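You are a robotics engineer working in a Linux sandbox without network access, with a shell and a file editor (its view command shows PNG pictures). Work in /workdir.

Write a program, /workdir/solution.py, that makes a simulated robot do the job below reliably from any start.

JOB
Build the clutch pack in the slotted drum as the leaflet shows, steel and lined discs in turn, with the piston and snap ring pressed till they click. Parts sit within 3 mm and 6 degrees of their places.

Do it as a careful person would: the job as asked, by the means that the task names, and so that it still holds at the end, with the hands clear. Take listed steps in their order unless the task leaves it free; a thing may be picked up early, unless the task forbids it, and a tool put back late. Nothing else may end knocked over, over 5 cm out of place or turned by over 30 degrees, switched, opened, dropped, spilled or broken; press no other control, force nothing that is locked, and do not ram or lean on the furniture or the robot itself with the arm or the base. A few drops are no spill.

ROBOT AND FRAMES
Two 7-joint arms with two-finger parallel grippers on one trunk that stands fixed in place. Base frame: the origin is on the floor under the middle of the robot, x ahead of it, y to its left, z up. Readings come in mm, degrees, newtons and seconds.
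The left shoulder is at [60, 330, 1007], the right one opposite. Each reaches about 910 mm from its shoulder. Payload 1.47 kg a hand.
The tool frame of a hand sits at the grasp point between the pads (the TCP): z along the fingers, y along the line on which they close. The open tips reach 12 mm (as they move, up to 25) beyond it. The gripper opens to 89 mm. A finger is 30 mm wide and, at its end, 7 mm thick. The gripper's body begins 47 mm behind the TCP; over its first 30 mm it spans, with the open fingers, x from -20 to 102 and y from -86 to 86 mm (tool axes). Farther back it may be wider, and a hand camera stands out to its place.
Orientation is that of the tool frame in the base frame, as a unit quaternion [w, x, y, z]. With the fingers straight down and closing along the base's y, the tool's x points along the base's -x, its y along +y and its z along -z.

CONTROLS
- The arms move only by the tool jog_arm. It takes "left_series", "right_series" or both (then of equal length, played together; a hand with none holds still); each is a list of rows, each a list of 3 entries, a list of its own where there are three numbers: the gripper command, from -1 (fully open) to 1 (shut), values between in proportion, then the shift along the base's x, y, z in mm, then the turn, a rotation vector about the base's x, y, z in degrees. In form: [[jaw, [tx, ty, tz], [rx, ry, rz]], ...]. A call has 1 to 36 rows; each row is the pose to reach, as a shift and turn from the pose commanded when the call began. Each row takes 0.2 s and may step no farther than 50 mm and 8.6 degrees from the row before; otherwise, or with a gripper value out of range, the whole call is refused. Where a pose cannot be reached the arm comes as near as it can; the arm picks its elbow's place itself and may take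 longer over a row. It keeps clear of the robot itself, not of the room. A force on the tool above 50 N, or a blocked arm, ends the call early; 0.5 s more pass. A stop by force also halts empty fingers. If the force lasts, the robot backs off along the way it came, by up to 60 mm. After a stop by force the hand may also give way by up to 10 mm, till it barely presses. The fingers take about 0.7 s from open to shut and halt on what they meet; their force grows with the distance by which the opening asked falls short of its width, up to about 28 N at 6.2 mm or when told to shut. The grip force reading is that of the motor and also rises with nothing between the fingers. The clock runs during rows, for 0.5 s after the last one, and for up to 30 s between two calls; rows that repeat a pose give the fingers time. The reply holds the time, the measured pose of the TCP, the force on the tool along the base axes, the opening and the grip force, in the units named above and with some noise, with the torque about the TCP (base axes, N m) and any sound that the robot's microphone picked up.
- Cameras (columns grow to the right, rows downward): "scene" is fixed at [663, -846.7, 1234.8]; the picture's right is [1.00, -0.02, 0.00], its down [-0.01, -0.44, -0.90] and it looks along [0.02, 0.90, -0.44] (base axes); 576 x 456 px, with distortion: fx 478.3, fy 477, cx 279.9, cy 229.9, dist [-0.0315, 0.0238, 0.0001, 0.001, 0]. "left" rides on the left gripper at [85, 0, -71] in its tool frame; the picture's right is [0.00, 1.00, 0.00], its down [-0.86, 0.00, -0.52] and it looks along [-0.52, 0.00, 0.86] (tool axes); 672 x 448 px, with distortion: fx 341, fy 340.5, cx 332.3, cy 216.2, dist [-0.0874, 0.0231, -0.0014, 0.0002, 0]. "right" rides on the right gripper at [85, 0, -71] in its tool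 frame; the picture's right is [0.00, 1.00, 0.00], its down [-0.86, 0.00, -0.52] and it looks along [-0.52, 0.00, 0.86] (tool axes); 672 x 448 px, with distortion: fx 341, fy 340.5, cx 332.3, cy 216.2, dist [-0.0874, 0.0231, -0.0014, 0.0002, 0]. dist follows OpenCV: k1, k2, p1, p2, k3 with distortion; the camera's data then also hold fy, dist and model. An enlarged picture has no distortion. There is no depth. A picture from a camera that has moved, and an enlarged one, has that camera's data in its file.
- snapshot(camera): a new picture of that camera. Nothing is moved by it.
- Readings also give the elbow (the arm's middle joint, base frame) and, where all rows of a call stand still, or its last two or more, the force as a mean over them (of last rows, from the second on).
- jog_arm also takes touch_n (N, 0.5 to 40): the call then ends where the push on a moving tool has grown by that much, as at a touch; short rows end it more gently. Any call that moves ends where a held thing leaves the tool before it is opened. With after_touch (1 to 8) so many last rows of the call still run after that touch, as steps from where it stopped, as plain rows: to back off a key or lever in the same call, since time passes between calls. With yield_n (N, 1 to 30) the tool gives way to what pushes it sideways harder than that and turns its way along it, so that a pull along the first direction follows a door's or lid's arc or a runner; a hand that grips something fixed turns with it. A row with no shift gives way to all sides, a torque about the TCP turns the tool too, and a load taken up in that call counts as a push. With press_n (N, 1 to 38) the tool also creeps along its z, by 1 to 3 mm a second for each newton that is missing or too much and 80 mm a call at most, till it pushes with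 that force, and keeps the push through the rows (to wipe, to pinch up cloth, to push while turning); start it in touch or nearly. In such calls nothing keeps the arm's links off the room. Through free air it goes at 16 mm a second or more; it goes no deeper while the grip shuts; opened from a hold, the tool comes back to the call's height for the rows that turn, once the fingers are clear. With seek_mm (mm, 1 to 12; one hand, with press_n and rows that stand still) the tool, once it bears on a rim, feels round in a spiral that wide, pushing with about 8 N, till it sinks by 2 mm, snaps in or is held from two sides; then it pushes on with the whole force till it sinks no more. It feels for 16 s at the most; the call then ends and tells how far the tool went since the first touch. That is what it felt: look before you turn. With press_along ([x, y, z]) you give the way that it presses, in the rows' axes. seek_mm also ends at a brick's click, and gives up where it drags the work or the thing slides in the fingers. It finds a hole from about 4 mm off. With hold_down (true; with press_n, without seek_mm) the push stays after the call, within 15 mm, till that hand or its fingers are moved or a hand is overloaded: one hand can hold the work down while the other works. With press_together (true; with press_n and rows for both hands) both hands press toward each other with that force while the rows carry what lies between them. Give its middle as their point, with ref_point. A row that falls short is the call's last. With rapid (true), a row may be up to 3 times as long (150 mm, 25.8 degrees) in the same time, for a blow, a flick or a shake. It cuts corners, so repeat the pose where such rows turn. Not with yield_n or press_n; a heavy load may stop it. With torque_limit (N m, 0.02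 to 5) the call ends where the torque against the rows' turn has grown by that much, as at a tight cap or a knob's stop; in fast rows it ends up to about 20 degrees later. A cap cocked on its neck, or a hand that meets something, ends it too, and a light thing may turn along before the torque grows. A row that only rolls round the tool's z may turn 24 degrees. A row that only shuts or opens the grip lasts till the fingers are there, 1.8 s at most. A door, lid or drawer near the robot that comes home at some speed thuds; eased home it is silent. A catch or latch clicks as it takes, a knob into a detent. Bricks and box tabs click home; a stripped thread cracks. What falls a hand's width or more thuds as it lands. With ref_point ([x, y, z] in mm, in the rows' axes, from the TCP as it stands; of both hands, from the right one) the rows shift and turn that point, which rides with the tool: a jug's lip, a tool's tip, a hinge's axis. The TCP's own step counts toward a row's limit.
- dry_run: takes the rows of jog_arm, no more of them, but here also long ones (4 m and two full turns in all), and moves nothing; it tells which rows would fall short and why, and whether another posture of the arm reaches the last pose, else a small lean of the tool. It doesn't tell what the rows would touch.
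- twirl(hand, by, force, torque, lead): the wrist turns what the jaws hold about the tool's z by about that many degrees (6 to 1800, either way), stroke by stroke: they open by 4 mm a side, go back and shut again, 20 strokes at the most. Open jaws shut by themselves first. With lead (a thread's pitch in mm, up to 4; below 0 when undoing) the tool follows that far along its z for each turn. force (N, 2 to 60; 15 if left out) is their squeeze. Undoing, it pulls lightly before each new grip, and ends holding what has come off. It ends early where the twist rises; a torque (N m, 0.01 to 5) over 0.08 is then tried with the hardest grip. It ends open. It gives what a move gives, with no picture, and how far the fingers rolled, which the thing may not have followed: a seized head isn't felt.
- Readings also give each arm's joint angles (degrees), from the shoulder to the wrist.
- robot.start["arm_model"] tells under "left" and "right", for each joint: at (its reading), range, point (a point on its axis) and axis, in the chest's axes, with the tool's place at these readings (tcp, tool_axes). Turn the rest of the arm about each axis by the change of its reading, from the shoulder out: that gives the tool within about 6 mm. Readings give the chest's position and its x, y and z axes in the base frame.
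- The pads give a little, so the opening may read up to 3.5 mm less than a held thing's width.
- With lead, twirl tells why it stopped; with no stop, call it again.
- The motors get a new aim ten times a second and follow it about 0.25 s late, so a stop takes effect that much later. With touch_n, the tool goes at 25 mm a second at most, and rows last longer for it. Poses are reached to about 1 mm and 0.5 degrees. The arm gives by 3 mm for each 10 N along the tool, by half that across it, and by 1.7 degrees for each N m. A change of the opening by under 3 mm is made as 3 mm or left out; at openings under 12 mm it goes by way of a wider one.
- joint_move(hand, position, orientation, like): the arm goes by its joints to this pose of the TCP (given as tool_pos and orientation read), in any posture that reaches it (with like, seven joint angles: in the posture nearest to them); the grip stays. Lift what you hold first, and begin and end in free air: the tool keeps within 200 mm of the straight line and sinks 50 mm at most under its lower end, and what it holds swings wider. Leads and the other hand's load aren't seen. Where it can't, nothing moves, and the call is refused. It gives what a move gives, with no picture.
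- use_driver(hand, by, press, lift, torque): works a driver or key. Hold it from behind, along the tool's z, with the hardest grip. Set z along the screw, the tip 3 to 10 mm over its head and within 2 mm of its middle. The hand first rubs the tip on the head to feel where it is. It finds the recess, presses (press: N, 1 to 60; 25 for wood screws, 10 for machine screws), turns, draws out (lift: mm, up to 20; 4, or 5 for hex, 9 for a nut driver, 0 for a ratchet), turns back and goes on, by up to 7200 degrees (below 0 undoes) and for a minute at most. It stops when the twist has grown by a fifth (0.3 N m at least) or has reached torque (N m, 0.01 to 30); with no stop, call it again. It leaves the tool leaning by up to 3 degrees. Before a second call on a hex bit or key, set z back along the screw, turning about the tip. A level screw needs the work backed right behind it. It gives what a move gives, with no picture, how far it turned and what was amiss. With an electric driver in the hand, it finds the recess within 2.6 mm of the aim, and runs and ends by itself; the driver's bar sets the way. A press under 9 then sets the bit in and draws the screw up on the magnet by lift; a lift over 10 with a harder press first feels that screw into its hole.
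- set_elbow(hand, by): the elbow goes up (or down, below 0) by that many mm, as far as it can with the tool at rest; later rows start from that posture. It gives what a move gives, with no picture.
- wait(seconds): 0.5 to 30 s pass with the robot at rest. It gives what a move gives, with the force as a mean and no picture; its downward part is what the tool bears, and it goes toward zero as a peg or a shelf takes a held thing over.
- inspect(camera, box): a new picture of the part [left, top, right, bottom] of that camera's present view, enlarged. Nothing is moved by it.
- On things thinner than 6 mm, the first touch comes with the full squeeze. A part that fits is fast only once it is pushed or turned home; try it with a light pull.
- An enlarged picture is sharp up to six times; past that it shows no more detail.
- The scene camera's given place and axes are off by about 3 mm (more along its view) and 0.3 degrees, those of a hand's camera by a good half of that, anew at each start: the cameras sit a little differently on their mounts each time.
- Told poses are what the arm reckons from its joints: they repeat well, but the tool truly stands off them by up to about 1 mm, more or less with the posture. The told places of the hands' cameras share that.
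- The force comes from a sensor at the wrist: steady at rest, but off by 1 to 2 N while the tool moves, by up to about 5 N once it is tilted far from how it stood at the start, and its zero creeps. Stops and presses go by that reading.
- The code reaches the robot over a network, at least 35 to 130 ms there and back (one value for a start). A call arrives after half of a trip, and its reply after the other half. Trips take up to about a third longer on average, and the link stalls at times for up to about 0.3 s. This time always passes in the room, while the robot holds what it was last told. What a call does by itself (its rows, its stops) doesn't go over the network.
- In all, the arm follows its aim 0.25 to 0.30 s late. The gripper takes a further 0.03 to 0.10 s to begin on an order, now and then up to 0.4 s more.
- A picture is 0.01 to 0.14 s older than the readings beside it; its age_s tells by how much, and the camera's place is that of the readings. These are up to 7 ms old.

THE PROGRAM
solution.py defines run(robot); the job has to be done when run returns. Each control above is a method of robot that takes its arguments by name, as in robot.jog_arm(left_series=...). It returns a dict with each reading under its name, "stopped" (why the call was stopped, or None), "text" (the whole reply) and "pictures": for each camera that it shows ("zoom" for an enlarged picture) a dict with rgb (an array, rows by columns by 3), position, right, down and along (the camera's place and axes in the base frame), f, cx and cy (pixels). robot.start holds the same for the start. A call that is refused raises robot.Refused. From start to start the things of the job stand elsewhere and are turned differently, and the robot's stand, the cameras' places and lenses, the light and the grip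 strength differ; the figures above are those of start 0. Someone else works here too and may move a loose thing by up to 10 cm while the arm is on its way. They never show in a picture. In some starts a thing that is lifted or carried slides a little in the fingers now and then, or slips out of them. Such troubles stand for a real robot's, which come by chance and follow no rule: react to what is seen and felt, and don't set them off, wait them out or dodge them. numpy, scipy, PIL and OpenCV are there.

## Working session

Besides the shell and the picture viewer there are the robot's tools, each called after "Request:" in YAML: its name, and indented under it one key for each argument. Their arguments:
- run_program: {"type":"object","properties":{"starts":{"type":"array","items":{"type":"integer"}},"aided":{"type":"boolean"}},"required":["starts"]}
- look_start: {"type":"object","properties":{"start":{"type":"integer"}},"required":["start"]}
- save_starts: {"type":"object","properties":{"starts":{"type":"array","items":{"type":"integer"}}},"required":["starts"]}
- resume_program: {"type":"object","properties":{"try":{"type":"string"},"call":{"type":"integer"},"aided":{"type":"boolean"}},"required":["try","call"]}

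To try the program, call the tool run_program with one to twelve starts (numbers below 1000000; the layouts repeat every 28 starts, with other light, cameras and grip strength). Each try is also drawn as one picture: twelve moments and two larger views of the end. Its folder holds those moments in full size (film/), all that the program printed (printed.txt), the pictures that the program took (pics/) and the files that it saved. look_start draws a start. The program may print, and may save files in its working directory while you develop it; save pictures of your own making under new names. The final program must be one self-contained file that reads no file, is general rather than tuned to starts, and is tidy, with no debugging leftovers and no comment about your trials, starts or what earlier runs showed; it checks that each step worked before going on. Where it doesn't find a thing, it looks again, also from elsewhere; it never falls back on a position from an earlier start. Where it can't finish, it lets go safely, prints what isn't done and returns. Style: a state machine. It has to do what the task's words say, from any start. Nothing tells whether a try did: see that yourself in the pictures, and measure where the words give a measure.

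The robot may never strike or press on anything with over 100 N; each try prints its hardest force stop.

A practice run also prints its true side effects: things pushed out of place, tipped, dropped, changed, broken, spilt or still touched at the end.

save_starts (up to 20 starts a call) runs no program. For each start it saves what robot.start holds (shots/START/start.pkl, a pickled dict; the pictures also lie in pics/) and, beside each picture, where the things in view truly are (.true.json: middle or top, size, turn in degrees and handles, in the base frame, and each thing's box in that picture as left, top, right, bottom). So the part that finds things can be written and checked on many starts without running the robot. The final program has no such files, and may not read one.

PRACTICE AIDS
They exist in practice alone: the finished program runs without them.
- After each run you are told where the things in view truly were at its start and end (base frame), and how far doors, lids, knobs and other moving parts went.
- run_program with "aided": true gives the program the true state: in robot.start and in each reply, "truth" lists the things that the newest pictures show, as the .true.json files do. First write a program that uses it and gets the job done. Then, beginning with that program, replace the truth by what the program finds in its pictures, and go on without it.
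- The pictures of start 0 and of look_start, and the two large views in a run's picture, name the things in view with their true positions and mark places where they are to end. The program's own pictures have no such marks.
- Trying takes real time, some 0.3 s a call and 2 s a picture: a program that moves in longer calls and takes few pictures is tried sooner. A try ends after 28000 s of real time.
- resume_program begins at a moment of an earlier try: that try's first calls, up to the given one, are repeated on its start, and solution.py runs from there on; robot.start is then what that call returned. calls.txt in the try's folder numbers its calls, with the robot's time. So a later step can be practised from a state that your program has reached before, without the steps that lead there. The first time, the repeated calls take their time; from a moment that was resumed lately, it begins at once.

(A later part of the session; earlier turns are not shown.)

```bash
cd /workdir; cat src/40_station.py src/50_planning.py src/60_hand.py
```

```text
# ---------------------------------------------------------------------------------------------
# The station: the drum with its kit trays. Its frame sits in the middle of the drum's rim, with
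# x away from the robot.
# ---------------------------------------------------------------------------------------------
BENCH_HEIGHT = 750.0
BENCH_TOP, TRAY_TOP, RAIL_TOP = -77.0, -72.5, -65.0
SLOT_HALF, SLOT_FLOOR = 8.4, -34.0
TRAYS = [(-58, 280, 121.5, 188), (-58, -280, 121.5, 188), (-154.5, 0, 36, 76)]
RAIL_PAIRS = [(x, y, 16 if (x, y) == (10, -410) else 26, 42)     # middle, half gap, half length
              for x in (-125, 10) for y in (-410, -280, -150, 150, 280, 410)]
RAIL_PAIRS += [(-155, 38, 17, 28), (-155, -42, 9, 18)]
BLOCKS = np.array([(*tray, TRAY_TOP) for tray in TRAYS] + [(0, 0, 41, 73, RAIL_TOP)]
                  + [(x + side * gap, y, 2.5, half, RAIL_TOP)
                     for x, y, gap, half in RAIL_PAIRS for side in (-1, 1)])
KIT = Kind("trays", np.vstack([chain([(x + i * a, y + j * b, TRAY_TOP) for i, j in
                                      ((-1, -1), (1, -1), (1, 1), (-1, 1), (-1, -1))], step=8)
                               for x, y, a, b in TRAYS]),
           [(0, 300, -200, -100)], (), (), GREY, period=180)
SEAT_TOPS = [-30.0, -33.0, -29.0] + [-27.6 + 2.4 * k for k in range(8)] + [-6.8, 4.0, -4.8]


class Station:
    def __init__(self, drum, views):
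        frame = drum.spun(90)
        trays = fit(KIT, frame, views, (5, 3, 1.5, 0.8), free="xyw")
        self.frame = Pose(frame.c, trays.R) if apart(trays.c, frame.c) < 4 else frame
        self.drum = Thing(DRUM, drum)
        self.stack = []         # what is in the drum, in the drum's frame
        self.spurned = []       # poses of the tool in which a grasp has failed

    def clearance(self, points, things=()):
        """Least distance of points from the bench, the trays, the drum, the stack and things."""
        p = self.frame.local(points)
        low, high = p.min(0), p.max(0)
        nearest = low[2] - BENCH_TOP
        near = np.all(np.abs(BLOCKS[:, :2] - (low + high)[:2] / 2)
                      < BLOCKS[:, 2:4] + (high - low)[:2] / 2 + 10, 1)
        deep = p[p[:, 2] < RAIL_TOP + 10]
        if len(deep) and near.any():
            blocks = BLOCKS[near, None]
            gaps = np.dstack([np.abs(deep[:, :2] - blocks[..., :2]) - blocks[..., 2:4],
                              deep[:, 2] - blocks[..., 4]])
            nearest = min(nearest, np.min(np.linalg.norm(np.maximum(gaps, 0), axis=2)
                                          + np.minimum(gaps.max(2), 0)))
        p = self.drum.pose.local(points)
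        radius = np.hypot(p[:, 0], p[:, 1])
        near = (radius < DRUM.radius + 10) & (p[:, 2] < 10)
        if near.any():
            p, radius = p[near], radius[near]
            in_slot = np.min([SLOT_HALF - radius * sin(np.abs(wrap(heading(p), 60))),
                              p[:, 2] - SLOT_FLOOR, radius - 20], 0)
            nearest = min(nearest, np.maximum(self.drum.distance(points[near]), in_slot).min(),
                          *[thing.distance(p).min() for thing in self.stack[-6:]])
        middle = points.mean(0)
        for thing in things:
            if apart(thing.pose.c, middle) < 130:
                nearest = min(nearest, thing.distance(points).min())
        return float(nearest)

    def settle(self, thing):
        """Lifts a thing that was measured a little too low out of what it lies on."""
        under = thing.pose.world(ring(0.9 * thing.kind.radius, 36, -thing.kind.height))
        thing.pose = thing.pose.raised(np.clip(-self.clearance(under), 0, 3))

    def holds(self, pose):
        """Whether a pose lies within the drum's bore."""
        return apart(pose.c, self.frame.c) < 25

    def hover(self, kind):
        """Height of a part's top face at which it passes over the drum."""
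        return self.frame.c[2] + HOVER + max(kind.height, 10)

    def seat(self):
        """Where the next part goes."""
        step = len(self.stack)
        return self.drum.pose.raised(SEAT_TOPS[step]).spun(LEAFLET_ORDER[step].phase)

    def contents(self):
        return [Thing(thing.kind, self.drum.pose @ thing.pose) for thing in self.stack]

    def follow_drum(self, views, part):
        """The drum has some play in its nest, and each hand sees it a little elsewhere."""
        screens = [part, *self.contents()]
        seen = refine(DRUM, self.drum.pose, views, screens, "xyw")
        for angle in (-4, 4) if len(views) > 1 else ():
            other = refine(DRUM, seen.pose.spun(angle), views, screens, "xyw")
            seen = other if other.score > seen.score + 0.02 else seen
        if seen.score > 0.35 and apart(seen.pose.c, self.drum.pose.c) < 2.5:
            self.drum.pose = seen.pose
        return self.drum.pose

    def free_places(self, kind, things):
        """Where a part could be set down: on free rails, and the piston also on a level disc."""
        bases = [(self.frame.world([x, y, RAIL_TOP]), None)
                 for x, y, gap, _ in RAIL_PAIRS if 0.45 < gap / kind.radius < 0.7]
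        bases += [(disc.pose.c, disc) for disc in things
                  if kind is PISTON and disc.kind is STEEL and disc.pose.tilt < 3]
        return [Pose(base + kind.height * UP, self.drum.pose.spun(kind.phase).R)
                for base, under in bases
                if all(t is under or apart(base, t.pose.c) > kind.radius + t.kind.radius + 10
                       for t in things)]


def lies_on(upper, lower):
    rim = lower.pose.world(np.vstack([ring(r, 72, top) for r0, r1, _, top in lower.kind.solids
                                      for r in (r0 + 1, r1 - 1)]))
    return upper.hides(rim, upper.pose.c + 2000 * UP).sum() > 2


# ---------------------------------------------------------------------------------------------
# Planning: every choice has a cost, which is infinite where it can't be done
# ---------------------------------------------------------------------------------------------
HOVER = 14.0        # of a carried part or the finger tips over the drum's rim
AWKWARD = 7.5       # cost of a grasp from which a detour is considered


@dataclass(frozen=True, eq=False)
class Grasp:
    side: str
    tool: Pose          # in the part's frame
    meeting: int        # opening at which the fingers meet the part
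    coming: int         # openings to ask for
    holding: int
    leaving: int
    cost: float

    def shape(self):
        return hand_points(self.meeting, max(self.holding - self.meeting, 0))

    def depth(self):
        """How far the fingers reach under the part's top face."""
        return -self.tool.world(self.shape())[:, 2].min()


def stretch(side, place, axes):
    """Distance from the shoulder to the wrist."""
    x, y, z = np.einsum("...i,...ij->j...", SHOULDERS[side] - place, axes)
    return np.hypot(z + WRIST_TO_TCP, np.hypot(x, y) - WRIST_OFFSET)


def reach_costs(side, frame, turns, tool, top, spare=0.0):
    """Costs of a tool pose, given in a frame, for turns of that frame; also lifted to a height."""
    spins = frame.R @ spin(turns)
    place, axes = frame.c + spins @ tool.c, spins @ tool.R
    lifted = place + UP * (top - frame.c[2])
    longest = np.maximum(stretch(side, place, axes), stretch(side, lifted, axes))
    direction = heading(axes[..., 0])
    twist = direction - heading(place - SHOULDERS[side])
    costs = (np.maximum(longest - FULL_STRETCH + 15, 0) / 15) ** 2 + (twist / 70) ** 2
    usable = ((longest < FULL_STRETCH - spare) & (np.abs(direction) < 89 - spare)
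              & (axes[:, 2, 2] < -cos(50)))
    return np.where(usable, costs, np.inf)


def room_cost(clearance):
    return 3 * np.exp(-clearance / 0.8) if clearance > 0.25 else np.inf


def with_low_corners_at(x, z, lean, opening):
    """The tool's pose, leaning towards x, with the low corners of its finger tips at x and z."""
    axes = tool_axes(0, lean)
    return Pose(np.array([x, 0, z]) - axes @ [-PAD_HALF, 0, tip_reach(opening)], axes)


def bore_grasps(kind, side, lean):
    """Grasps with a finger in the bore, and the turns about it at which the fingers find a hold.

    The other finger spreads against the opposite side, or it pinches the band from outside.
    """
    slope = max(np.tan(np.radians(lean)), 1e-6)
    deepest = 9 * cos(lean) + 7.5 * sin(lean) - 2.4     # keeps the pads' backing off the part
    for depth in np.arange(1.0, deepest):
        near, far = -depth * slope, min(2 * PAD_HALF * cos(lean), depth / slope)
        half, far_depth = (far - near) / 2, depth - 2 * PAD_HALF * sin(lean)
        turns, across = np.arange(0, 360, 10), np.sqrt(kind.bore ** 2 - half ** 2)
        wedge = half / kind.bore / slope
        if kind is LINED:                       # two teeth bear on the finger
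            turns, across = np.arange(15, 360, 30), 25.2
            cost = 0.8 * max(5.5 - depth, 0) ** 2 + 0.6 * max(12 - half, 0)
        elif far_depth >= 2:                    # both corners of the finger bear
            cost = 0.5 * max(5.5 - far_depth, 0) ** 2
        elif far_depth < -1.5 and wedge < 0.9:  # the sloping tip bears, and wedges the part off
            cost = 0.9 * max(5.5 - depth, 0) ** 2 + 2 * wedge ** 2 + 0.3 * max(depth - 7, 0)
        else:
            continue
        if kind is not SNAP and depth > 2:      # the ring is too thin to stay on spread fingers
            meeting = round(2 * (across - PAD_THICK))
            tool = with_low_corners_at(-half - near, -depth, lean, meeting)
            yield Grasp(side, tool, meeting, meeting - 6, meeting + 8, meeting - 5,
                        cost + 0.04 * lean), turns
        outside = -kind.outline[:, 0].min()
        meeting = round(outside - across)
        tool = with_low_corners_at(-half - near, -depth, lean, meeting)
        for sign in (1, -1):
            usable = (np.abs(wrap(sign * turns - 50)) < 75 if kind is SNAP  # the gap stays in view
                      else (turns % 60 == 30) | (kind is LINED))            # on a lug
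            yield Grasp(side, tool.shifted([0, sign * (outside + across) / 2, 0]), meeting,
                        meeting + 9, 0, meeting + 9,
                        0.4 * cost + 0.04 * lean + 6 * (kind is not SNAP)), turns[usable]


def pinch_grasps(kind, side, lean):
    radius, bottom, top = kind.boss
    meeting = round(2 * radius)
    leaving = meeting + (2 if kind is SPRING else 5)
    for inset in (PAD_HALF * cos(lean), 10.0, 6.5):
        for depth in np.arange(3.0, -bottom + 4):
            length = min(depth - inset * np.tan(np.radians(lean)), -bottom) + top
            if length > 2:
                cost = 16 / length - 0.05 * inset + 0.06 * lean
                tool = with_low_corners_at(-inset, -depth, lean, meeting)
                yield (Grasp(side, tool, meeting, meeting + 8, 0, leaving, cost),
                       np.arange(0, 360, 10))


def plan_release(station, kind, grasp, held, seat, things, earlier=None, spare=0.0):
    """Cost, and pose of the tool, of the best way to let a held part go on or just over a seat."""
    greatest_drop = 0 if kind in (PISTON, HUB) else 36 if kind is SPRING else 20
    turns = np.arange(0, 360, kind.period or 10)
    costs = reach_costs(grasp.side, seat, turns, held.inverse(), station.hover(kind), spare)
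    if earlier is not None:
        costs += 5 * (np.abs(wrap(turns - (seat.inverse() @ earlier @ held).yaw)) > 5)
    points = np.vstack([grasp.shape(), hand_points(grasp.leaving - 1)])
    least, best = np.inf, None
    for k in np.argsort(costs):
        tool, drop = seat.spun(turns[k]) @ held.inverse(), 0.0
        while drop <= greatest_drop and costs[k] + 0.15 * drop < least:
            room = station.clearance(tool.raised(drop).world(points), things)
            cost = costs[k] + 0.15 * drop + room_cost(room)
            if cost < least:
                least, best = cost, tool.raised(drop)
            drop += max(1.0 + drop // 8, np.floor(-room))
    return least, best


def plan_grasp(station, thing, seat, things, sides=tuple(SHOULDERS)):
    """The best grasp with which a hand can take a part and put it on a seat, or None."""
    kind, options = thing.kind, []
    period, top = kind.period or 10, station.hover(kind)
    for side in sides:
        for lean in range(0, 42, 3):
            for grasp, turns in (bore_grasps if kind.bore else pinch_grasps)(kind, side, lean):
                taking = grasp.cost + reach_costs(side, thing.pose, turns, grasp.tool, top)
                putting = reach_costs(side, seat, np.arange(0, 360, 5), grasp.tool, top)
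                putting = putting.reshape(-1, int(period) // 5).min(0)[turns % int(period) // 5]
                options += [(a + b, a, angle, grasp) for a, b, angle in zip(taking, putting, turns)
                            if a + b < np.inf]
    least, best, releases = np.inf, None, {}
    for bound, cost, angle, grasp in sorted(options, key=lambda option: option[0]):
        key = grasp, angle % period
        if bound >= least:
            break
        if cost + releases.get(key, 0) >= least:
            continue
        tool = Pose(np.zeros(3), spin(angle)) @ grasp.tool
        at = thing.pose @ tool
        coming, meeting = at.world(hand_points(grasp.coming)), at.world(grasp.shape())
        cost += room_cost(min(station.clearance(np.vstack([coming, meeting]), things),
                              thing.distance(coming).min() + 0.8))
        cost += 4 * sum(apart(old.c, at.c) < 30 and np.linalg.norm(turn_between(old.R, at.R)) < 14
                        for old in station.spurned)
        if cost < least and key not in releases:
            releases[key] = plan_release(station, kind, grasp, tool.inverse(), seat, things,
                                         spare=5.0)[0]
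        if cost + releases.get(key, 0) < least:
            least = cost + releases[key]
            best = replace(grasp, tool=tool, cost=least)
    return best


def plan_move(station, thing, things, direct_only):
    """Seat and grasp for the part that is due: the drum, or first a place where it lies better."""
    seat = station.seat()
    grasp = plan_grasp(station, thing, seat, things)
    best, least = (seat, grasp), grasp.cost if grasp else np.inf
    if least < AWKWARD or direct_only and grasp:
        return best
    for place in station.free_places(thing.kind, things):
        onward = plan_grasp(station, Thing(thing.kind, place), seat, things)
        grasp = onward and onward.cost + 2 < least and plan_grasp(station, thing, place, things)
        if grasp and max(grasp.cost, onward.cost) + 2 < least:
            best, least = (place, grasp), max(grasp.cost, onward.cost) + 2
    return best


def plan_aside(station, thing, things):
    """Seat and grasp with which a thing gets out of the way."""
    places = station.free_places(thing.kind, [thing, *things])
    for place in sorted(places, key=lambda place: apart(place.c, thing.pose.c)):
        if grasp := plan_grasp(station, thing, place, things):
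            return place, grasp
    return None, None


def plan_touch(station, thing):
    """Hand and tool pose that set both finger tips on a thing in the drum, astride the post."""
    radius, z = thing.kind.tread
    opening, turns = round(2 * radius), np.arange(0, 360, 10)
    if thing.kind is SNAP:
        turns = turns[np.abs(wrap(turns + 90, 180)) > 25]       # clear of the gap
    least, best = np.inf, {}
    for side, lean in product(SHOULDERS, range(15, 42, 3)):
        tool = with_low_corners_at(0, z, lean, opening)
        costs = 0.05 * lean + reach_costs(side, thing.pose, turns, tool, station.hover(thing.kind))
        for angle, cost in zip(turns, costs):
            if cost < least:
                at = thing.pose.spun(angle) @ tool
                cost += room_cost(station.clearance(at.raised(1).world(hand_points(opening))))
                if cost < least:
                    least, best = cost, {side: at}
    return best


def plan_ring_press(station):
    """Poses of both hands, leaning apart, with a corner of their shut fingers on the snap ring.

    The ring tips up unless it is pushed at both ends of a diameter; that one misses its gap.
    """
    poses = {}
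    for side, sign in (("left", 1), ("right", -1)):
        axes = station.frame.R @ turn([-20 * sign, 0, 0]) @ tool_axes(0, 35)
        corner = min(hand_points(0) @ axes.T, key=lambda point: point[2])
        poses[side] = Pose(station.seat().world(41.5 * sign * spin(152)[:, 0]) - corner, axes)
    return poses


# ---------------------------------------------------------------------------------------------
# An arm with its gripper and camera
# ---------------------------------------------------------------------------------------------
TOUCH = 4.0             # push that ends a guarded move
CLICK_FORCE = 42.0


class Hand:
    def __init__(self, robot, side):
        self.robot, self.side = robot, side
        self.read(robot.start)
        self.aim, self.opening = self.pose, self.width
        self.lens = robot.start["pictures"].get(side) or robot.snapshot(camera=side)["pictures"][side]
        self.mount = self.pose.inverse() @ Pose(self.lens["position"], np.column_stack(
            [self.lens[key] for key in ("right", "down", "along")]))
        self.offset = np.zeros(3)
        self.drum = None        # where this hand last found the drum
        self.home = Pose([600, 1.35 * SHOULDERS[side][1], 1030], tool_axes(0, 30))

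    def read(self, reply):
        self.reply = reply
        w, x, y, z = reply[self.side + "_orientation"]
        self.pose = Pose(reply[self.side + "_tool_pos"], Rotation.from_quat([x, y, z, w]).as_matrix())
        self.force = np.array(reply[self.side + "_force"])
        self.width = reply[self.side + "_grip_width"]
        self.twisted = np.abs(reply[self.side + "_joint angles"][:5:2]).max() > 50
        self.stopped = bool(reply.get("stopped")) or "out of reach" in reply["text"]
        self.clicked = any(sound in (reply.get("heard") or "") for sound in ("snap", "click"))

    def swing_to(self, goal):
        """Goes to a pose by the joints, ending with the elbow up and the wrist untwisted."""
        x, y, z, w = Rotation.from_matrix(goal.R).as_quat()
        self.read(self.robot.joint_move(hand=self.side, position=goal.c.tolist(),
                                        orientation=[w, x, y, z], like=[0, 0, 0, 100, 0, 70, 0]))
        self.aim = self.pose

    def play(self, poses, **options):
        jaw = float(np.clip(1 - 2 * self.opening / FULL_OPEN, -1, 1))
        rows = [[jaw, (pose.c - self.aim.c).tolist(), turn_between(self.aim.R, pose.R).tolist()]
                for pose in poses]
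        self.read(self.robot.jog_arm(**{self.side + "_series": rows}, **options))
        self.stopped |= np.linalg.norm(self.pose.c - poses[-1].c) > 4 + 1.5 * np.linalg.norm(self.force)
        self.aim = self.pose if self.stopped else poses[-1]
        return not self.stopped

    def move(self, *goals, pace=45.0, **options):
        """Eases from pose to pose, at most pace mm to a row. Tells whether nothing stopped it."""
        poses, last = [], self.aim
        for goal in goals:
            shift, rotation = goal.c - last.c, turn_between(last.R, goal.R)
            count = int(1.5 * max(np.linalg.norm(shift) / pace, np.linalg.norm(rotation) / 8)) + 1
            for share in np.arange(1, count + 1) / count:
                share = share * share * (3 - 2 * share)
                poses.append(Pose(last.c + share * shift, turn(share * rotation) @ last.R))
            last = goal
        poses.append(last)
        if not all(self.play(poses[k:k + 36], **options) for k in range(0, len(poses), 36)):
            return False
        if not options and np.linalg.norm(self.pose.c - last.c) > 1.5 > self.force[2]:
            self.aim = Pose(self.pose.c, last.R)
            self.play([last, last])
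        return not self.stopped

    def set_opening(self, opening):
        self.opening = opening
        self.play([self.aim])

    def sink(self, goal, step, most, unloaded):
        """Goes down to a place step by step, pushing with at most a force, and giving way to what
        it meets at the side. unloaded is the force reading in free air."""
        pauses = 0
        while self.pose.c[2] > goal[2] + 0.4 and pauses < 5:
            push = self.force - unloaded
            sideways = np.linalg.norm(push[:2])
            if sideways > (0.7 if push[2] > 1.3 else 1.4):
                give = unit(push[:2]) * min(0.2 + 0.15 * sideways, 0.9)
            else:
                give = np.clip((goal - self.aim.c)[:2], -0.15, 0.15) * (push[2] < 1.3)
            strain = max(push[2], 0.7 * sideways) / most
            down = min(step * max(1 - strain ** 2, 0), self.pose.c[2] - goal[2])
            pauses = pauses + 1 if strain > 0.85 else 0
            if not self.play([self.aim.shifted([*give, -down])]):
                break
        return self.pose.c[2] < goal[2] + 0.8

    def picture(self, box):
        rows, columns = self.lens["rgb"].shape[:2]
        box = np.clip(np.round(box), 0, [columns, rows] * 2).astype(int).tolist()
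        return self.robot.inspect(camera=self.side, box=box)["pictures"]["zoom"]

    def look(self, point, radius, opening=None):
        """An enlarged view of what lies within a radius of a point."""
        p = (self.pose @ self.mount).local(point)
        rays = p[:2] / p[2] + np.array([[-1], [1]]) * radius / p[2]
        rays = rays * (1 + self.lens["dist"][0] * np.minimum(rays ** 2, 1))
        box = (self.lens["f"] * rays + [self.lens["cx"], self.lens["cy"]]).ravel()
        return View(self.picture(box), self.pose, opening or self.width, self.offset)

    def calibrate(self):
        """Finds where the camera sits from the open fingers in its picture."""
        picture = self.picture([140, 220, 530, 448])
        offset, quality = camera_offset(View(picture, self.pose, self.width), self.width)
        if quality > 0.85:
            self.offset = offset
        return quality > 0.85

    def pose_to_see(self, point, distance, lean=22):
        """A pose in reach from which the camera looks down on a point."""
        direction = heading(point - SHOULDERS[self.side])
        for lean in range(lean, 60, 3):
            axes = tool_axes(direction, lean)
            pose = Pose(point - axes @ (CAMERA_PLACE + distance * CLEAR_SIGHT), axes)
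            if stretch(self.side, pose.c, pose.R) < FULL_STRETCH - 10:
                break
        return pose


def press_till_click(hands, levels):
    """Pushes down step by step, always with the hand that bears least, but not past a level."""
    unloaded = {hand: hand.force for hand in hands}
    for _ in range(50 * len(hands)):
        pushes = {hand: hand.force - unloaded[hand] for hand in hands}
        hand = min(hands, key=lambda h: pushes[h][2] - 0.3 * (h.pose.c[2] - levels[h]))
        push = pushes[hand]
        if sum(pushes.values())[2] > CLICK_FORCE or hand.pose.c[2] < levels[hand]:
            break
        hand.opening = hand.width       # or the jaws would shut against the load that splays them
        hand.play([hand.aim.shifted([*(0.25 * push[:2]), -0.8 if push[2] < 2 else -1.5])])
        if hand.clicked or hand.stopped:
            break
        for other in hands:
            other.read(hand.reply)
    return hand.clicked
```

```bash
cd /workdir; cat src/70_job.py
```

```text
# ---------------------------------------------------------------------------------------------
# The job, as a state machine: each state is a method that gives the next one
# ---------------------------------------------------------------------------------------------
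MOST_TRIES = 14         # for one step of the leaflet
GOOD_FIT = 0.45
MESHED = 2.6            # a hub that stands less high than this has passed the lowest lined disc


class Job:
    def __init__(self, robot):
        self.hands = {side: Hand(robot, side) for side in SHOULDERS}
        self.hand = None            # the one at work; the other is parked
        self.station = None
        self.loose = []
        self.thing = self.seat = self.grasp = self.held = self.release = None
        self.tries = self.searches = 0
        self.moved = Counter()      # kinds that were set aside in this step

    def run(self):
        state = self.prepare
        while state is not None:
            try:
                state = state()
            except self.hands["left"].robot.Refused as refusal:
                print(f"Refused: {refusal}")
                state = None if state in (self.give_up, self.finish) else self.give_up

    # -- Helpers ------------------------------------------------------------------------------
    @property
    def due(self):
        return LEAFLET_ORDER[len(self.station.stack)]

    @property
    def others(self):
        return [thing for thing in self.loose if thing is not self.thing]

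    @property
    def screens(self):
        """What may hide some of the part at hand."""
        return [self.station.drum, *[thing for thing in self.others if lies_on(thing, self.thing)
                                     or thing.kind in (PISTON, HUB)]]

    @property
    def safe_height(self):
        return (self.station.frame.c[2] if self.station else BENCH_HEIGHT + DRUM.rest) + HOVER

    def lifted(self, pose):
        """The pose, raised till the hand and what it holds clear everything on the bench."""
        lowest = pose.world(hand_points(round(self.hand.opening)))[:, 2].min()
        if self.held is not None:
            lowest = min(lowest, Thing(self.thing.kind, pose @ self.held).lowest())
        return pose.raised(max(self.safe_height - lowest, 0))

    def travel(self, goal):
        pace = 45 if self.held is None else 28
        if np.linalg.norm(turn_between(self.hand.aim.R, goal.R)) < 5 > apart(self.hand.aim.c, goal.c):
            return self.hand.move(goal, pace=pace)
        return self.hand.move(self.lifted(self.hand.aim), self.lifted(goal), goal, pace=pace)

    def use(self, side):
        if self.hand is not None and (self.hand.side != side or self.hand.twisted):
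            self.park()
        self.hand = self.hands[side]
        if self.station is not None:
            self.station.drum.pose = self.hand.drum

    def park(self):
        self.travel(self.hand.home)
        if self.hand.twisted:
            self.hand.swing_to(self.hand.home)
        self.hand = None

    def look_from_above(self, point, radius):
        self.hand.opening = FULL_OPEN
        self.travel(self.hand.pose_to_see(point, 200))
        return self.hand.look(point, radius)

    def look_aslant(self, point, radius):
        """A second view, after the one from above, which tells height and tilt."""
        inwards = np.sign(point[1] - SHOULDERS[self.hand.side][1])
        self.hand.move(self.hand.aim @ Pose([-15, 100 * inwards, -7]))
        return self.hand.look(point, radius)

    def find_in_hand(self, expected):
        """Sets held to the part's pose in the tool's frame, or to None. Gives the view."""
        hand, kind = self.hand, self.thing.kind
        expected = hand.pose @ expected
        view = hand.look(expected.c - 10 * UP, 62, self.grasp.meeting + 2)
        thing = refine(kind, expected, [view])
        for tilt in (0, -8, 8):
            start = Pose(expected.c, turn(tilt * hand.pose.R[:, 1]) @ expected.R)
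            other = refine(kind, fit(kind, start, [view], COARSE), [view])
            thing = other if other.score > thing.score + 0.03 else thing
        thing = reorient(thing, [view])
        there = thing.score > GOOD_FIT and np.linalg.norm(thing.pose.c - expected.c) < 12
        self.held = hand.pose.inverse() @ thing.pose if there else None
        return view

    def sits_well(self, thing):
        off = self.station.seat().inverse() @ thing.pose
        turned = thing.kind.outline[:, 7].any() and abs(wrap(off.yaw, thing.kind.period)) > 4
        highest = 6.0 if thing.kind in (PISTON, SNAP) else 2.2     # these still have to click
        return np.hypot(*off.c[:2]) < 2.6 and off.c[2] < highest and off.tilt < 4.5 and not turned

    # -- States -------------------------------------------------------------------------------
    def prepare(self):
        for hand in self.hands.values():
            hand.swing_to(hand.home)
            hand.set_opening(FULL_OPEN)
            for shift in (50, -50, -100):
                if hand.calibrate():
                    break
                hand.move(hand.home.shifted([shift, 0, 30]))
        return self.survey

    def survey(self):
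        """Looks over the bench with both hands; a repeated search looks from other places."""
        views, shift = [], (0, 40, -40)[self.searches % 3]
        for side in sorted(self.hands, key=lambda s: self.hands[s] is not self.hand):
            self.use(side)
            self.hand.opening = FULL_OPEN
            for y in np.sign(SHOULDERS[side][1]) * (np.array([70, 240, 410, 580]) + shift / 2):
                axes = tool_axes(0, 30)
                self.travel(Pose([650 + shift, y, 1180] - axes @ CAMERA_PLACE, axes))
                views.append(View(self.hand.picture([110, 0, 562, 330]), self.hand.pose,
                                  self.hand.width, self.hand.offset))
            self.park()
        self.searches += 1
        if self.station is None:
            drums = find_things(views, {DRUM: 1}, BENCH_HEIGHT)
            if not drums or not self.measure_drum(drums[0], views):
                return self.survey if self.searches < 3 else self.give_up
        station = self.station
        wanted = Counter(LEAFLET_ORDER[len(station.stack):])
        self.loose = find_things(views, wanted, station.frame.c[2] + BENCH_TOP, [station.drum],
                                 self.due if self.searches > 1 else None)
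        self.loose = [thing for thing in self.loose if not station.holds(thing.pose)]
        for thing in self.loose:
            station.settle(thing)
        return self.choose

    def measure_drum(self, drum, views):
        for side in self.hands:
            self.use(side)
            close = [self.look_from_above(drum.pose.c, 66)]
            self.travel(self.hand.pose_to_see(drum.pose.c, 140, lean=10))
            close.append(self.hand.look(drum.pose.c, 62))
            drum = locate(DRUM, drum.pose, close)
            if drum.score < GOOD_FIT:
                return False
            drum.pose = drum.pose.spun(-60 * round((drum.pose.yaw + 90) / 60))
            self.hand.drum = drum.pose
            self.park()
        middle = np.mean([hand.drum.c for hand in self.hands.values()], 0)
        self.station = Station(Pose(middle, drum.pose.R), views)
        return True

    def choose(self):
        """Picks the next part of the leaflet, or else the thing that lies on it."""
        station = self.station
        if len(station.stack) == len(LEAFLET_ORDER):
            return self.finish
        self.tries += 1
        if self.tries > MOST_TRIES:
            return self.give_up
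        wanted = [thing for thing in self.loose if thing.kind is self.due]
        for self.thing in (thing for thing in wanted if station.holds(thing.pose)):
            self.seat, self.grasp = plan_move(station, self.thing, self.others, True)
            lies_low = self.thing.pose.c[2] < station.seat().c[2] + 8
            return self.nudge if not self.grasp or lies_low and self.tries % 3 == 2 else self.examine
        free = [thing for thing in self.loose
                if not any(lies_on(other, thing) for other in self.loose if other is not thing)]
        for self.thing in sorted(set(wanted) & set(free), key=lambda t: apart(t.pose.c, station.frame.c)):
            self.seat, self.grasp = plan_move(station, self.thing, self.others, self.moved[self.due])
            if self.grasp:
                return self.examine
        if not wanted and self.searches < 1:
            return self.survey
        for self.thing in sorted(free, key=lambda t: -t.pose.c[2]):
            near = any(apart(self.thing.pose.c, t.pose.c) < 90 for t in wanted)
            may_hide = not wanted and self.thing.kind in (PISTON, HUB)
            if (near or may_hide) and self.moved[self.thing.kind] < 1 + near:
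                self.seat, self.grasp = plan_aside(station, self.thing, self.others)
                if self.grasp:
                    return self.examine
        return self.survey if self.searches < 4 else self.give_up

    def examine(self):
        """Finds the part again, from above and from the side, and settles on a grasp."""
        self.use(self.grasp.side)
        thing, radius = self.thing, self.thing.kind.radius + 22
        views = [self.look_from_above(thing.pose.c, radius), self.look_aslant(thing.pose.c, radius)]
        seen = locate(thing.kind, thing.pose, views, self.screens)
        if seen.score < GOOD_FIT or colour_share(seen, views, self.screens) < 0.4:
            self.searches = 0
            return self.recover if self.station.holds(thing.pose) else self.survey
        bearable = max(AWKWARD, self.grasp.cost + 2)
        shifted = np.linalg.norm(seen.pose.c - thing.pose.c) > 4
        thing.pose, thing.score = seen.pose, seen.score
        if not self.station.holds(thing.pose):
            self.station.settle(thing)
        if shifted and not self.station.holds(self.seat):       # a detour may not be needed now
            return self.choose
        self.grasp = plan_grasp(self.station, thing, self.seat, self.others, [self.hand.side])
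        return self.approach if self.grasp and self.grasp.cost < bearable else self.choose

    def approach(self):
        """Measures the part once more, with the fingers just over it."""
        hand, thing, kind = self.hand, self.thing, self.thing.kind
        hand.opening = self.grasp.coming
        self.travel(thing.pose.shifted(32 * thing.pose.R[:, 2]) @ self.grasp.tool)
        views = [hand.look(thing.pose.c, kind.radius + 10)]
        pose = fit(kind, thing.pose, views, COARSE[1:], self.screens, "xy")
        seen = refine(kind, pose, views, self.screens, "xyzw")
        if seen.score < 0.35 or np.linalg.norm(seen.pose.c - thing.pose.c) > 5:
            return self.choose
        ray = unit(seen.pose.c - views[0].eye)      # one view tells the way to it, not how far
        thing.pose = seen.pose.shifted(ray * ((thing.pose.c - seen.pose.c) @ ray))
        return self.take

    def take(self):
        hand, thing, grasp = self.hand, self.thing, self.grasp
        at, out = thing.pose @ grasp.tool, thing.pose.R[:, 2]
        hand.opening = grasp.coming
        hand.move(at.shifted(18 * out))
        hand.move(at.shifted(min(grasp.depth() - 3.5, 0) * out), pace=6, touch_n=TOUCH)
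        short = (hand.pose.c - at.c) @ out
        if hand.stopped and short > 0:
            hand.move(hand.aim.shifted(0.8 * out))
        if short < 2:
            hand.set_opening(grasp.holding)
            gripped = hand.pose.inverse() @ thing.pose
            if hand.move(hand.aim.shifted(10 * out), hand.aim.raised(28), pace=10):
                self.find_in_hand(gripped)
            if self.held is not None and (grasp.tool @ self.held).tilt < 9:
                return self.carry
            hand.move(at.shifted(out), pace=6, touch_n=TOUCH)
            hand.set_opening(grasp.coming)
            self.held = None
        hand.move(hand.aim.shifted(25 * out))
        self.station.spurned.append(at)
        return self.choose

    def carry(self):
        """Brings the part over its seat and sees how it lies in the fingers there."""
        hand, kind, station = self.hand, self.thing.kind, self.station
        self.release = None
        for looks in range(4):
            if station.holds(self.seat):
                self.seat = station.seat()
            self.release = plan_release(station, kind, self.grasp, self.held, self.seat,
                                        self.others, self.release)[1]
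            if self.release is None:
                return self.put_back
            over = self.lifted(self.release)
            if looks and np.linalg.norm(turn_between(hand.aim.R, over.R)) < 8:
                return self.lower
            self.travel(over)
            view = self.find_in_hand(self.held)
            if self.held is None:
                return self.recover
            if station.holds(self.seat):
                hand.drum = station.follow_drum([view], Thing(kind, hand.pose @ self.held))
        return self.put_back

    def lower(self):
        hand, kind, release = self.hand, self.thing.kind, self.release
        hand.move(self.lifted(release), pace=10)
        if not self.station.holds(self.seat):
            hand.move(release, pace=6, touch_n=TOUCH)
            return self.let_go
        entry = max(self.station.drum.pose.c[2] + 1 - Thing(kind, release @ self.held).lowest(), 0)
        hand.move(release.raised(entry), pace=6, touch_n=TOUCH)
        unloaded = hand.force
        most = 5.0 if kind is HUB else 2.5
        if hand.sink(release.raised(max(entry - 8, 0)).c, 0.8, most, unloaded):
            hand.sink(release.c, 2.0, most, unloaded)
        if kind is HUB:
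            self.mesh(unloaded)
        if hand.pose.c[2] - release.c[2] > (MESHED if kind in (PISTON, HUB) else max(entry - 3.5, 2)):
            self.tries += 1
            hand.move(self.lifted(hand.aim), pace=10)
            return self.carry if self.tries <= MOST_TRIES else self.put_back
        return self.let_go

    def mesh(self, unloaded):
        """Rocks the hub to and fro, with a light push, till its splines pass the discs' teeth."""
        hand, goal, stalls = self.hand, self.release.c, 0
        while hand.pose.c[2] > goal[2] + MESHED and stalls < 10:
            axis, height = Pose(hand.aim.world(self.held.c)), hand.pose.c[2]
            angles = min(3.5 + stalls, 8) * sin(np.arange(45, 721, 45))
            hand.play([axis.spun(angle) @ axis.inverse() @ hand.aim for angle in angles])
            hand.sink(goal, 2.5, 5.0, unloaded)
            stalls = 0 if hand.pose.c[2] < height - 1 else stalls + 1

    def let_go(self):
        hand = self.hand
        hand.set_opening(self.grasp.leaving)
        self.held = None
        hand.move(self.lifted(hand.aim), pace=12)
        if self.station.holds(self.seat):
            return self.check
        self.thing.pose, self.searches = self.seat, 0
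        self.moved[self.thing.kind] += 1
        return self.choose

    def see_in_drum(self):
        """The due part as it lies in the drum, or None."""
        hand, kind, station = self.hand, self.due, self.station
        seat = station.seat()
        hand.set_opening(FULL_OPEN)
        views = [hand.look(seat.c, 58), self.look_from_above(seat.c, 60)]
        hand.drum = station.follow_drum(views, Thing(kind, seat))
        seat = station.seat()
        screens = [station.drum, *[thing for thing in station.contents() if thing.kind is HUB]]
        thing = refine(kind, fit(kind, seat, views, COARSE[1:], screens), views, screens)
        thing = reorient(thing, views, screens)
        if thing.score < 0.6 or not self.sits_well(thing):
            views = [views[1], self.look_aslant(seat.c, 60)]
            fits = [locate(kind, seat.raised(rise), views, screens) for rise in (0, 15, 30)]
            thing = max(refine(kind, thing.pose, views, screens), *fits, key=lambda t: t.score)
        return thing if thing.score > 0.35 and colour_share(thing, views, screens) > 0.4 else None

    def check(self):
        thing = self.see_in_drum()
        self.loose = self.others
        if thing is None:
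            self.searches = 0
            return self.survey
        if not self.sits_well(thing):
            self.loose.append(thing)
            return self.choose
        return self.press if thing.kind in (PISTON, SNAP) else self.step_done

    def nudge(self):
        """Slides a part that lies amiss in the drum onto its seat, under two finger tips."""
        station, thing = self.station, self.thing
        off = station.seat().inverse() @ thing.pose
        angle = -wrap(off.yaw, thing.kind.period) if thing.kind.outline[:, 7].any() else 0
        slide = Pose([*station.seat().c[:2], thing.pose.c[2]], spin(np.clip(angle, -15, 15)))
        for side, at in plan_touch(station, Thing(thing.kind, thing.pose.level())).items():
            self.use(side)
            hand = self.hand
            hand.opening = 2 * thing.kind.tread[0]
            self.travel(self.lifted(at))
            hand.move(at.raised(-2), pace=6, touch_n=3)
            slid = slide @ Pose(-thing.pose.c) @ hand.aim
            hand.move(slid.raised(-2), slid.raised(-2 - min(off.c[2], 3)), pace=1, touch_n=6)
            hand.move(self.lifted(hand.aim), pace=12)
        return self.recover

    def press(self):
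        """Presses the piston or the snap ring home."""
        station, levels = self.station, {}
        poses = (plan_touch(station, Thing(PISTON, station.seat())) if self.due is PISTON
                 else plan_ring_press(station))
        planned_for = station.drum.pose
        if self.hand.side not in poses:
            self.park()
        for side in sorted(poses, key=lambda s: self.hands[s] is not self.hand):
            self.hand = hand = self.hands[side]
            at = hand.drum @ planned_for.inverse() @ poses[side]
            hand.opening = 2 * PISTON.tread[0] if self.due is PISTON else 0
            self.travel(self.lifted(at))
            hand.move(at.raised(4), pace=6, touch_n=TOUCH)
            levels[hand] = at.c[2] - 4.5
        clicked = press_till_click(list(levels), levels)
        for hand in levels:
            hand.move(hand.pose.raised(3), pace=4)
        for self.hand in levels:
            self.park()
        self.tries += 1
        if clicked:
            return self.step_done
        return self.recover if self.tries <= MOST_TRIES else self.give_up

    def step_done(self):
        print(f"Step {len(self.station.stack) + 1}: the {self.due.name} is in.")
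        self.station.stack.append(Thing(self.due, self.station.drum.pose.inverse() @ self.station.seat()))
        self.tries = self.searches = 0
        self.station.spurned, self.moved = [], Counter()
        return self.choose

    def put_back(self):
        """Sets down a part that can't go in as it is held, to take it anew."""
        kind, station = self.thing.kind, self.station
        station.spurned.append(self.thing.pose @ self.grasp.tool)
        places = station.free_places(kind, self.others)
        places.sort(key=lambda place: apart(place.c, self.thing.pose.c))
        for self.seat in [*places, self.thing.pose]:
            self.release = plan_release(station, kind, self.grasp, self.held, self.seat,
                                        self.others)[1]
            if self.release is not None and not station.holds(self.seat):
                break
        else:
            self.release = self.thing.pose @ self.grasp.tool
        self.travel(self.lifted(self.release))
        self.hand.move(self.release, pace=6, touch_n=TOUCH)
        return self.let_go

    def recover(self):
        """The part has got away: it may lie in the drum or anywhere on the bench."""
        self.seat = self.station.seat()
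        self.use(self.hand.side if self.hand else
                 min(SHOULDERS, key=lambda side: apart(SHOULDERS[side], self.seat.c)))
        self.travel(self.hand.pose_to_see(self.seat.c, 160))
        return self.check

    def give_up(self):
        if self.held is not None:
            self.hand.move(self.hand.aim.raised(-100), pace=6, touch_n=TOUCH)
            self.hand.set_opening(self.grasp.leaving)
            self.held = None
        done = len(self.station.stack) if self.station else 0
        print("Not done: " + ", ".join(kind.name for kind in LEAFLET_ORDER[done:]) + ".")
        return self.finish

    def finish(self):
        if self.hand is not None:
            self.park()


def run(robot):
    Job(robot).run()
```

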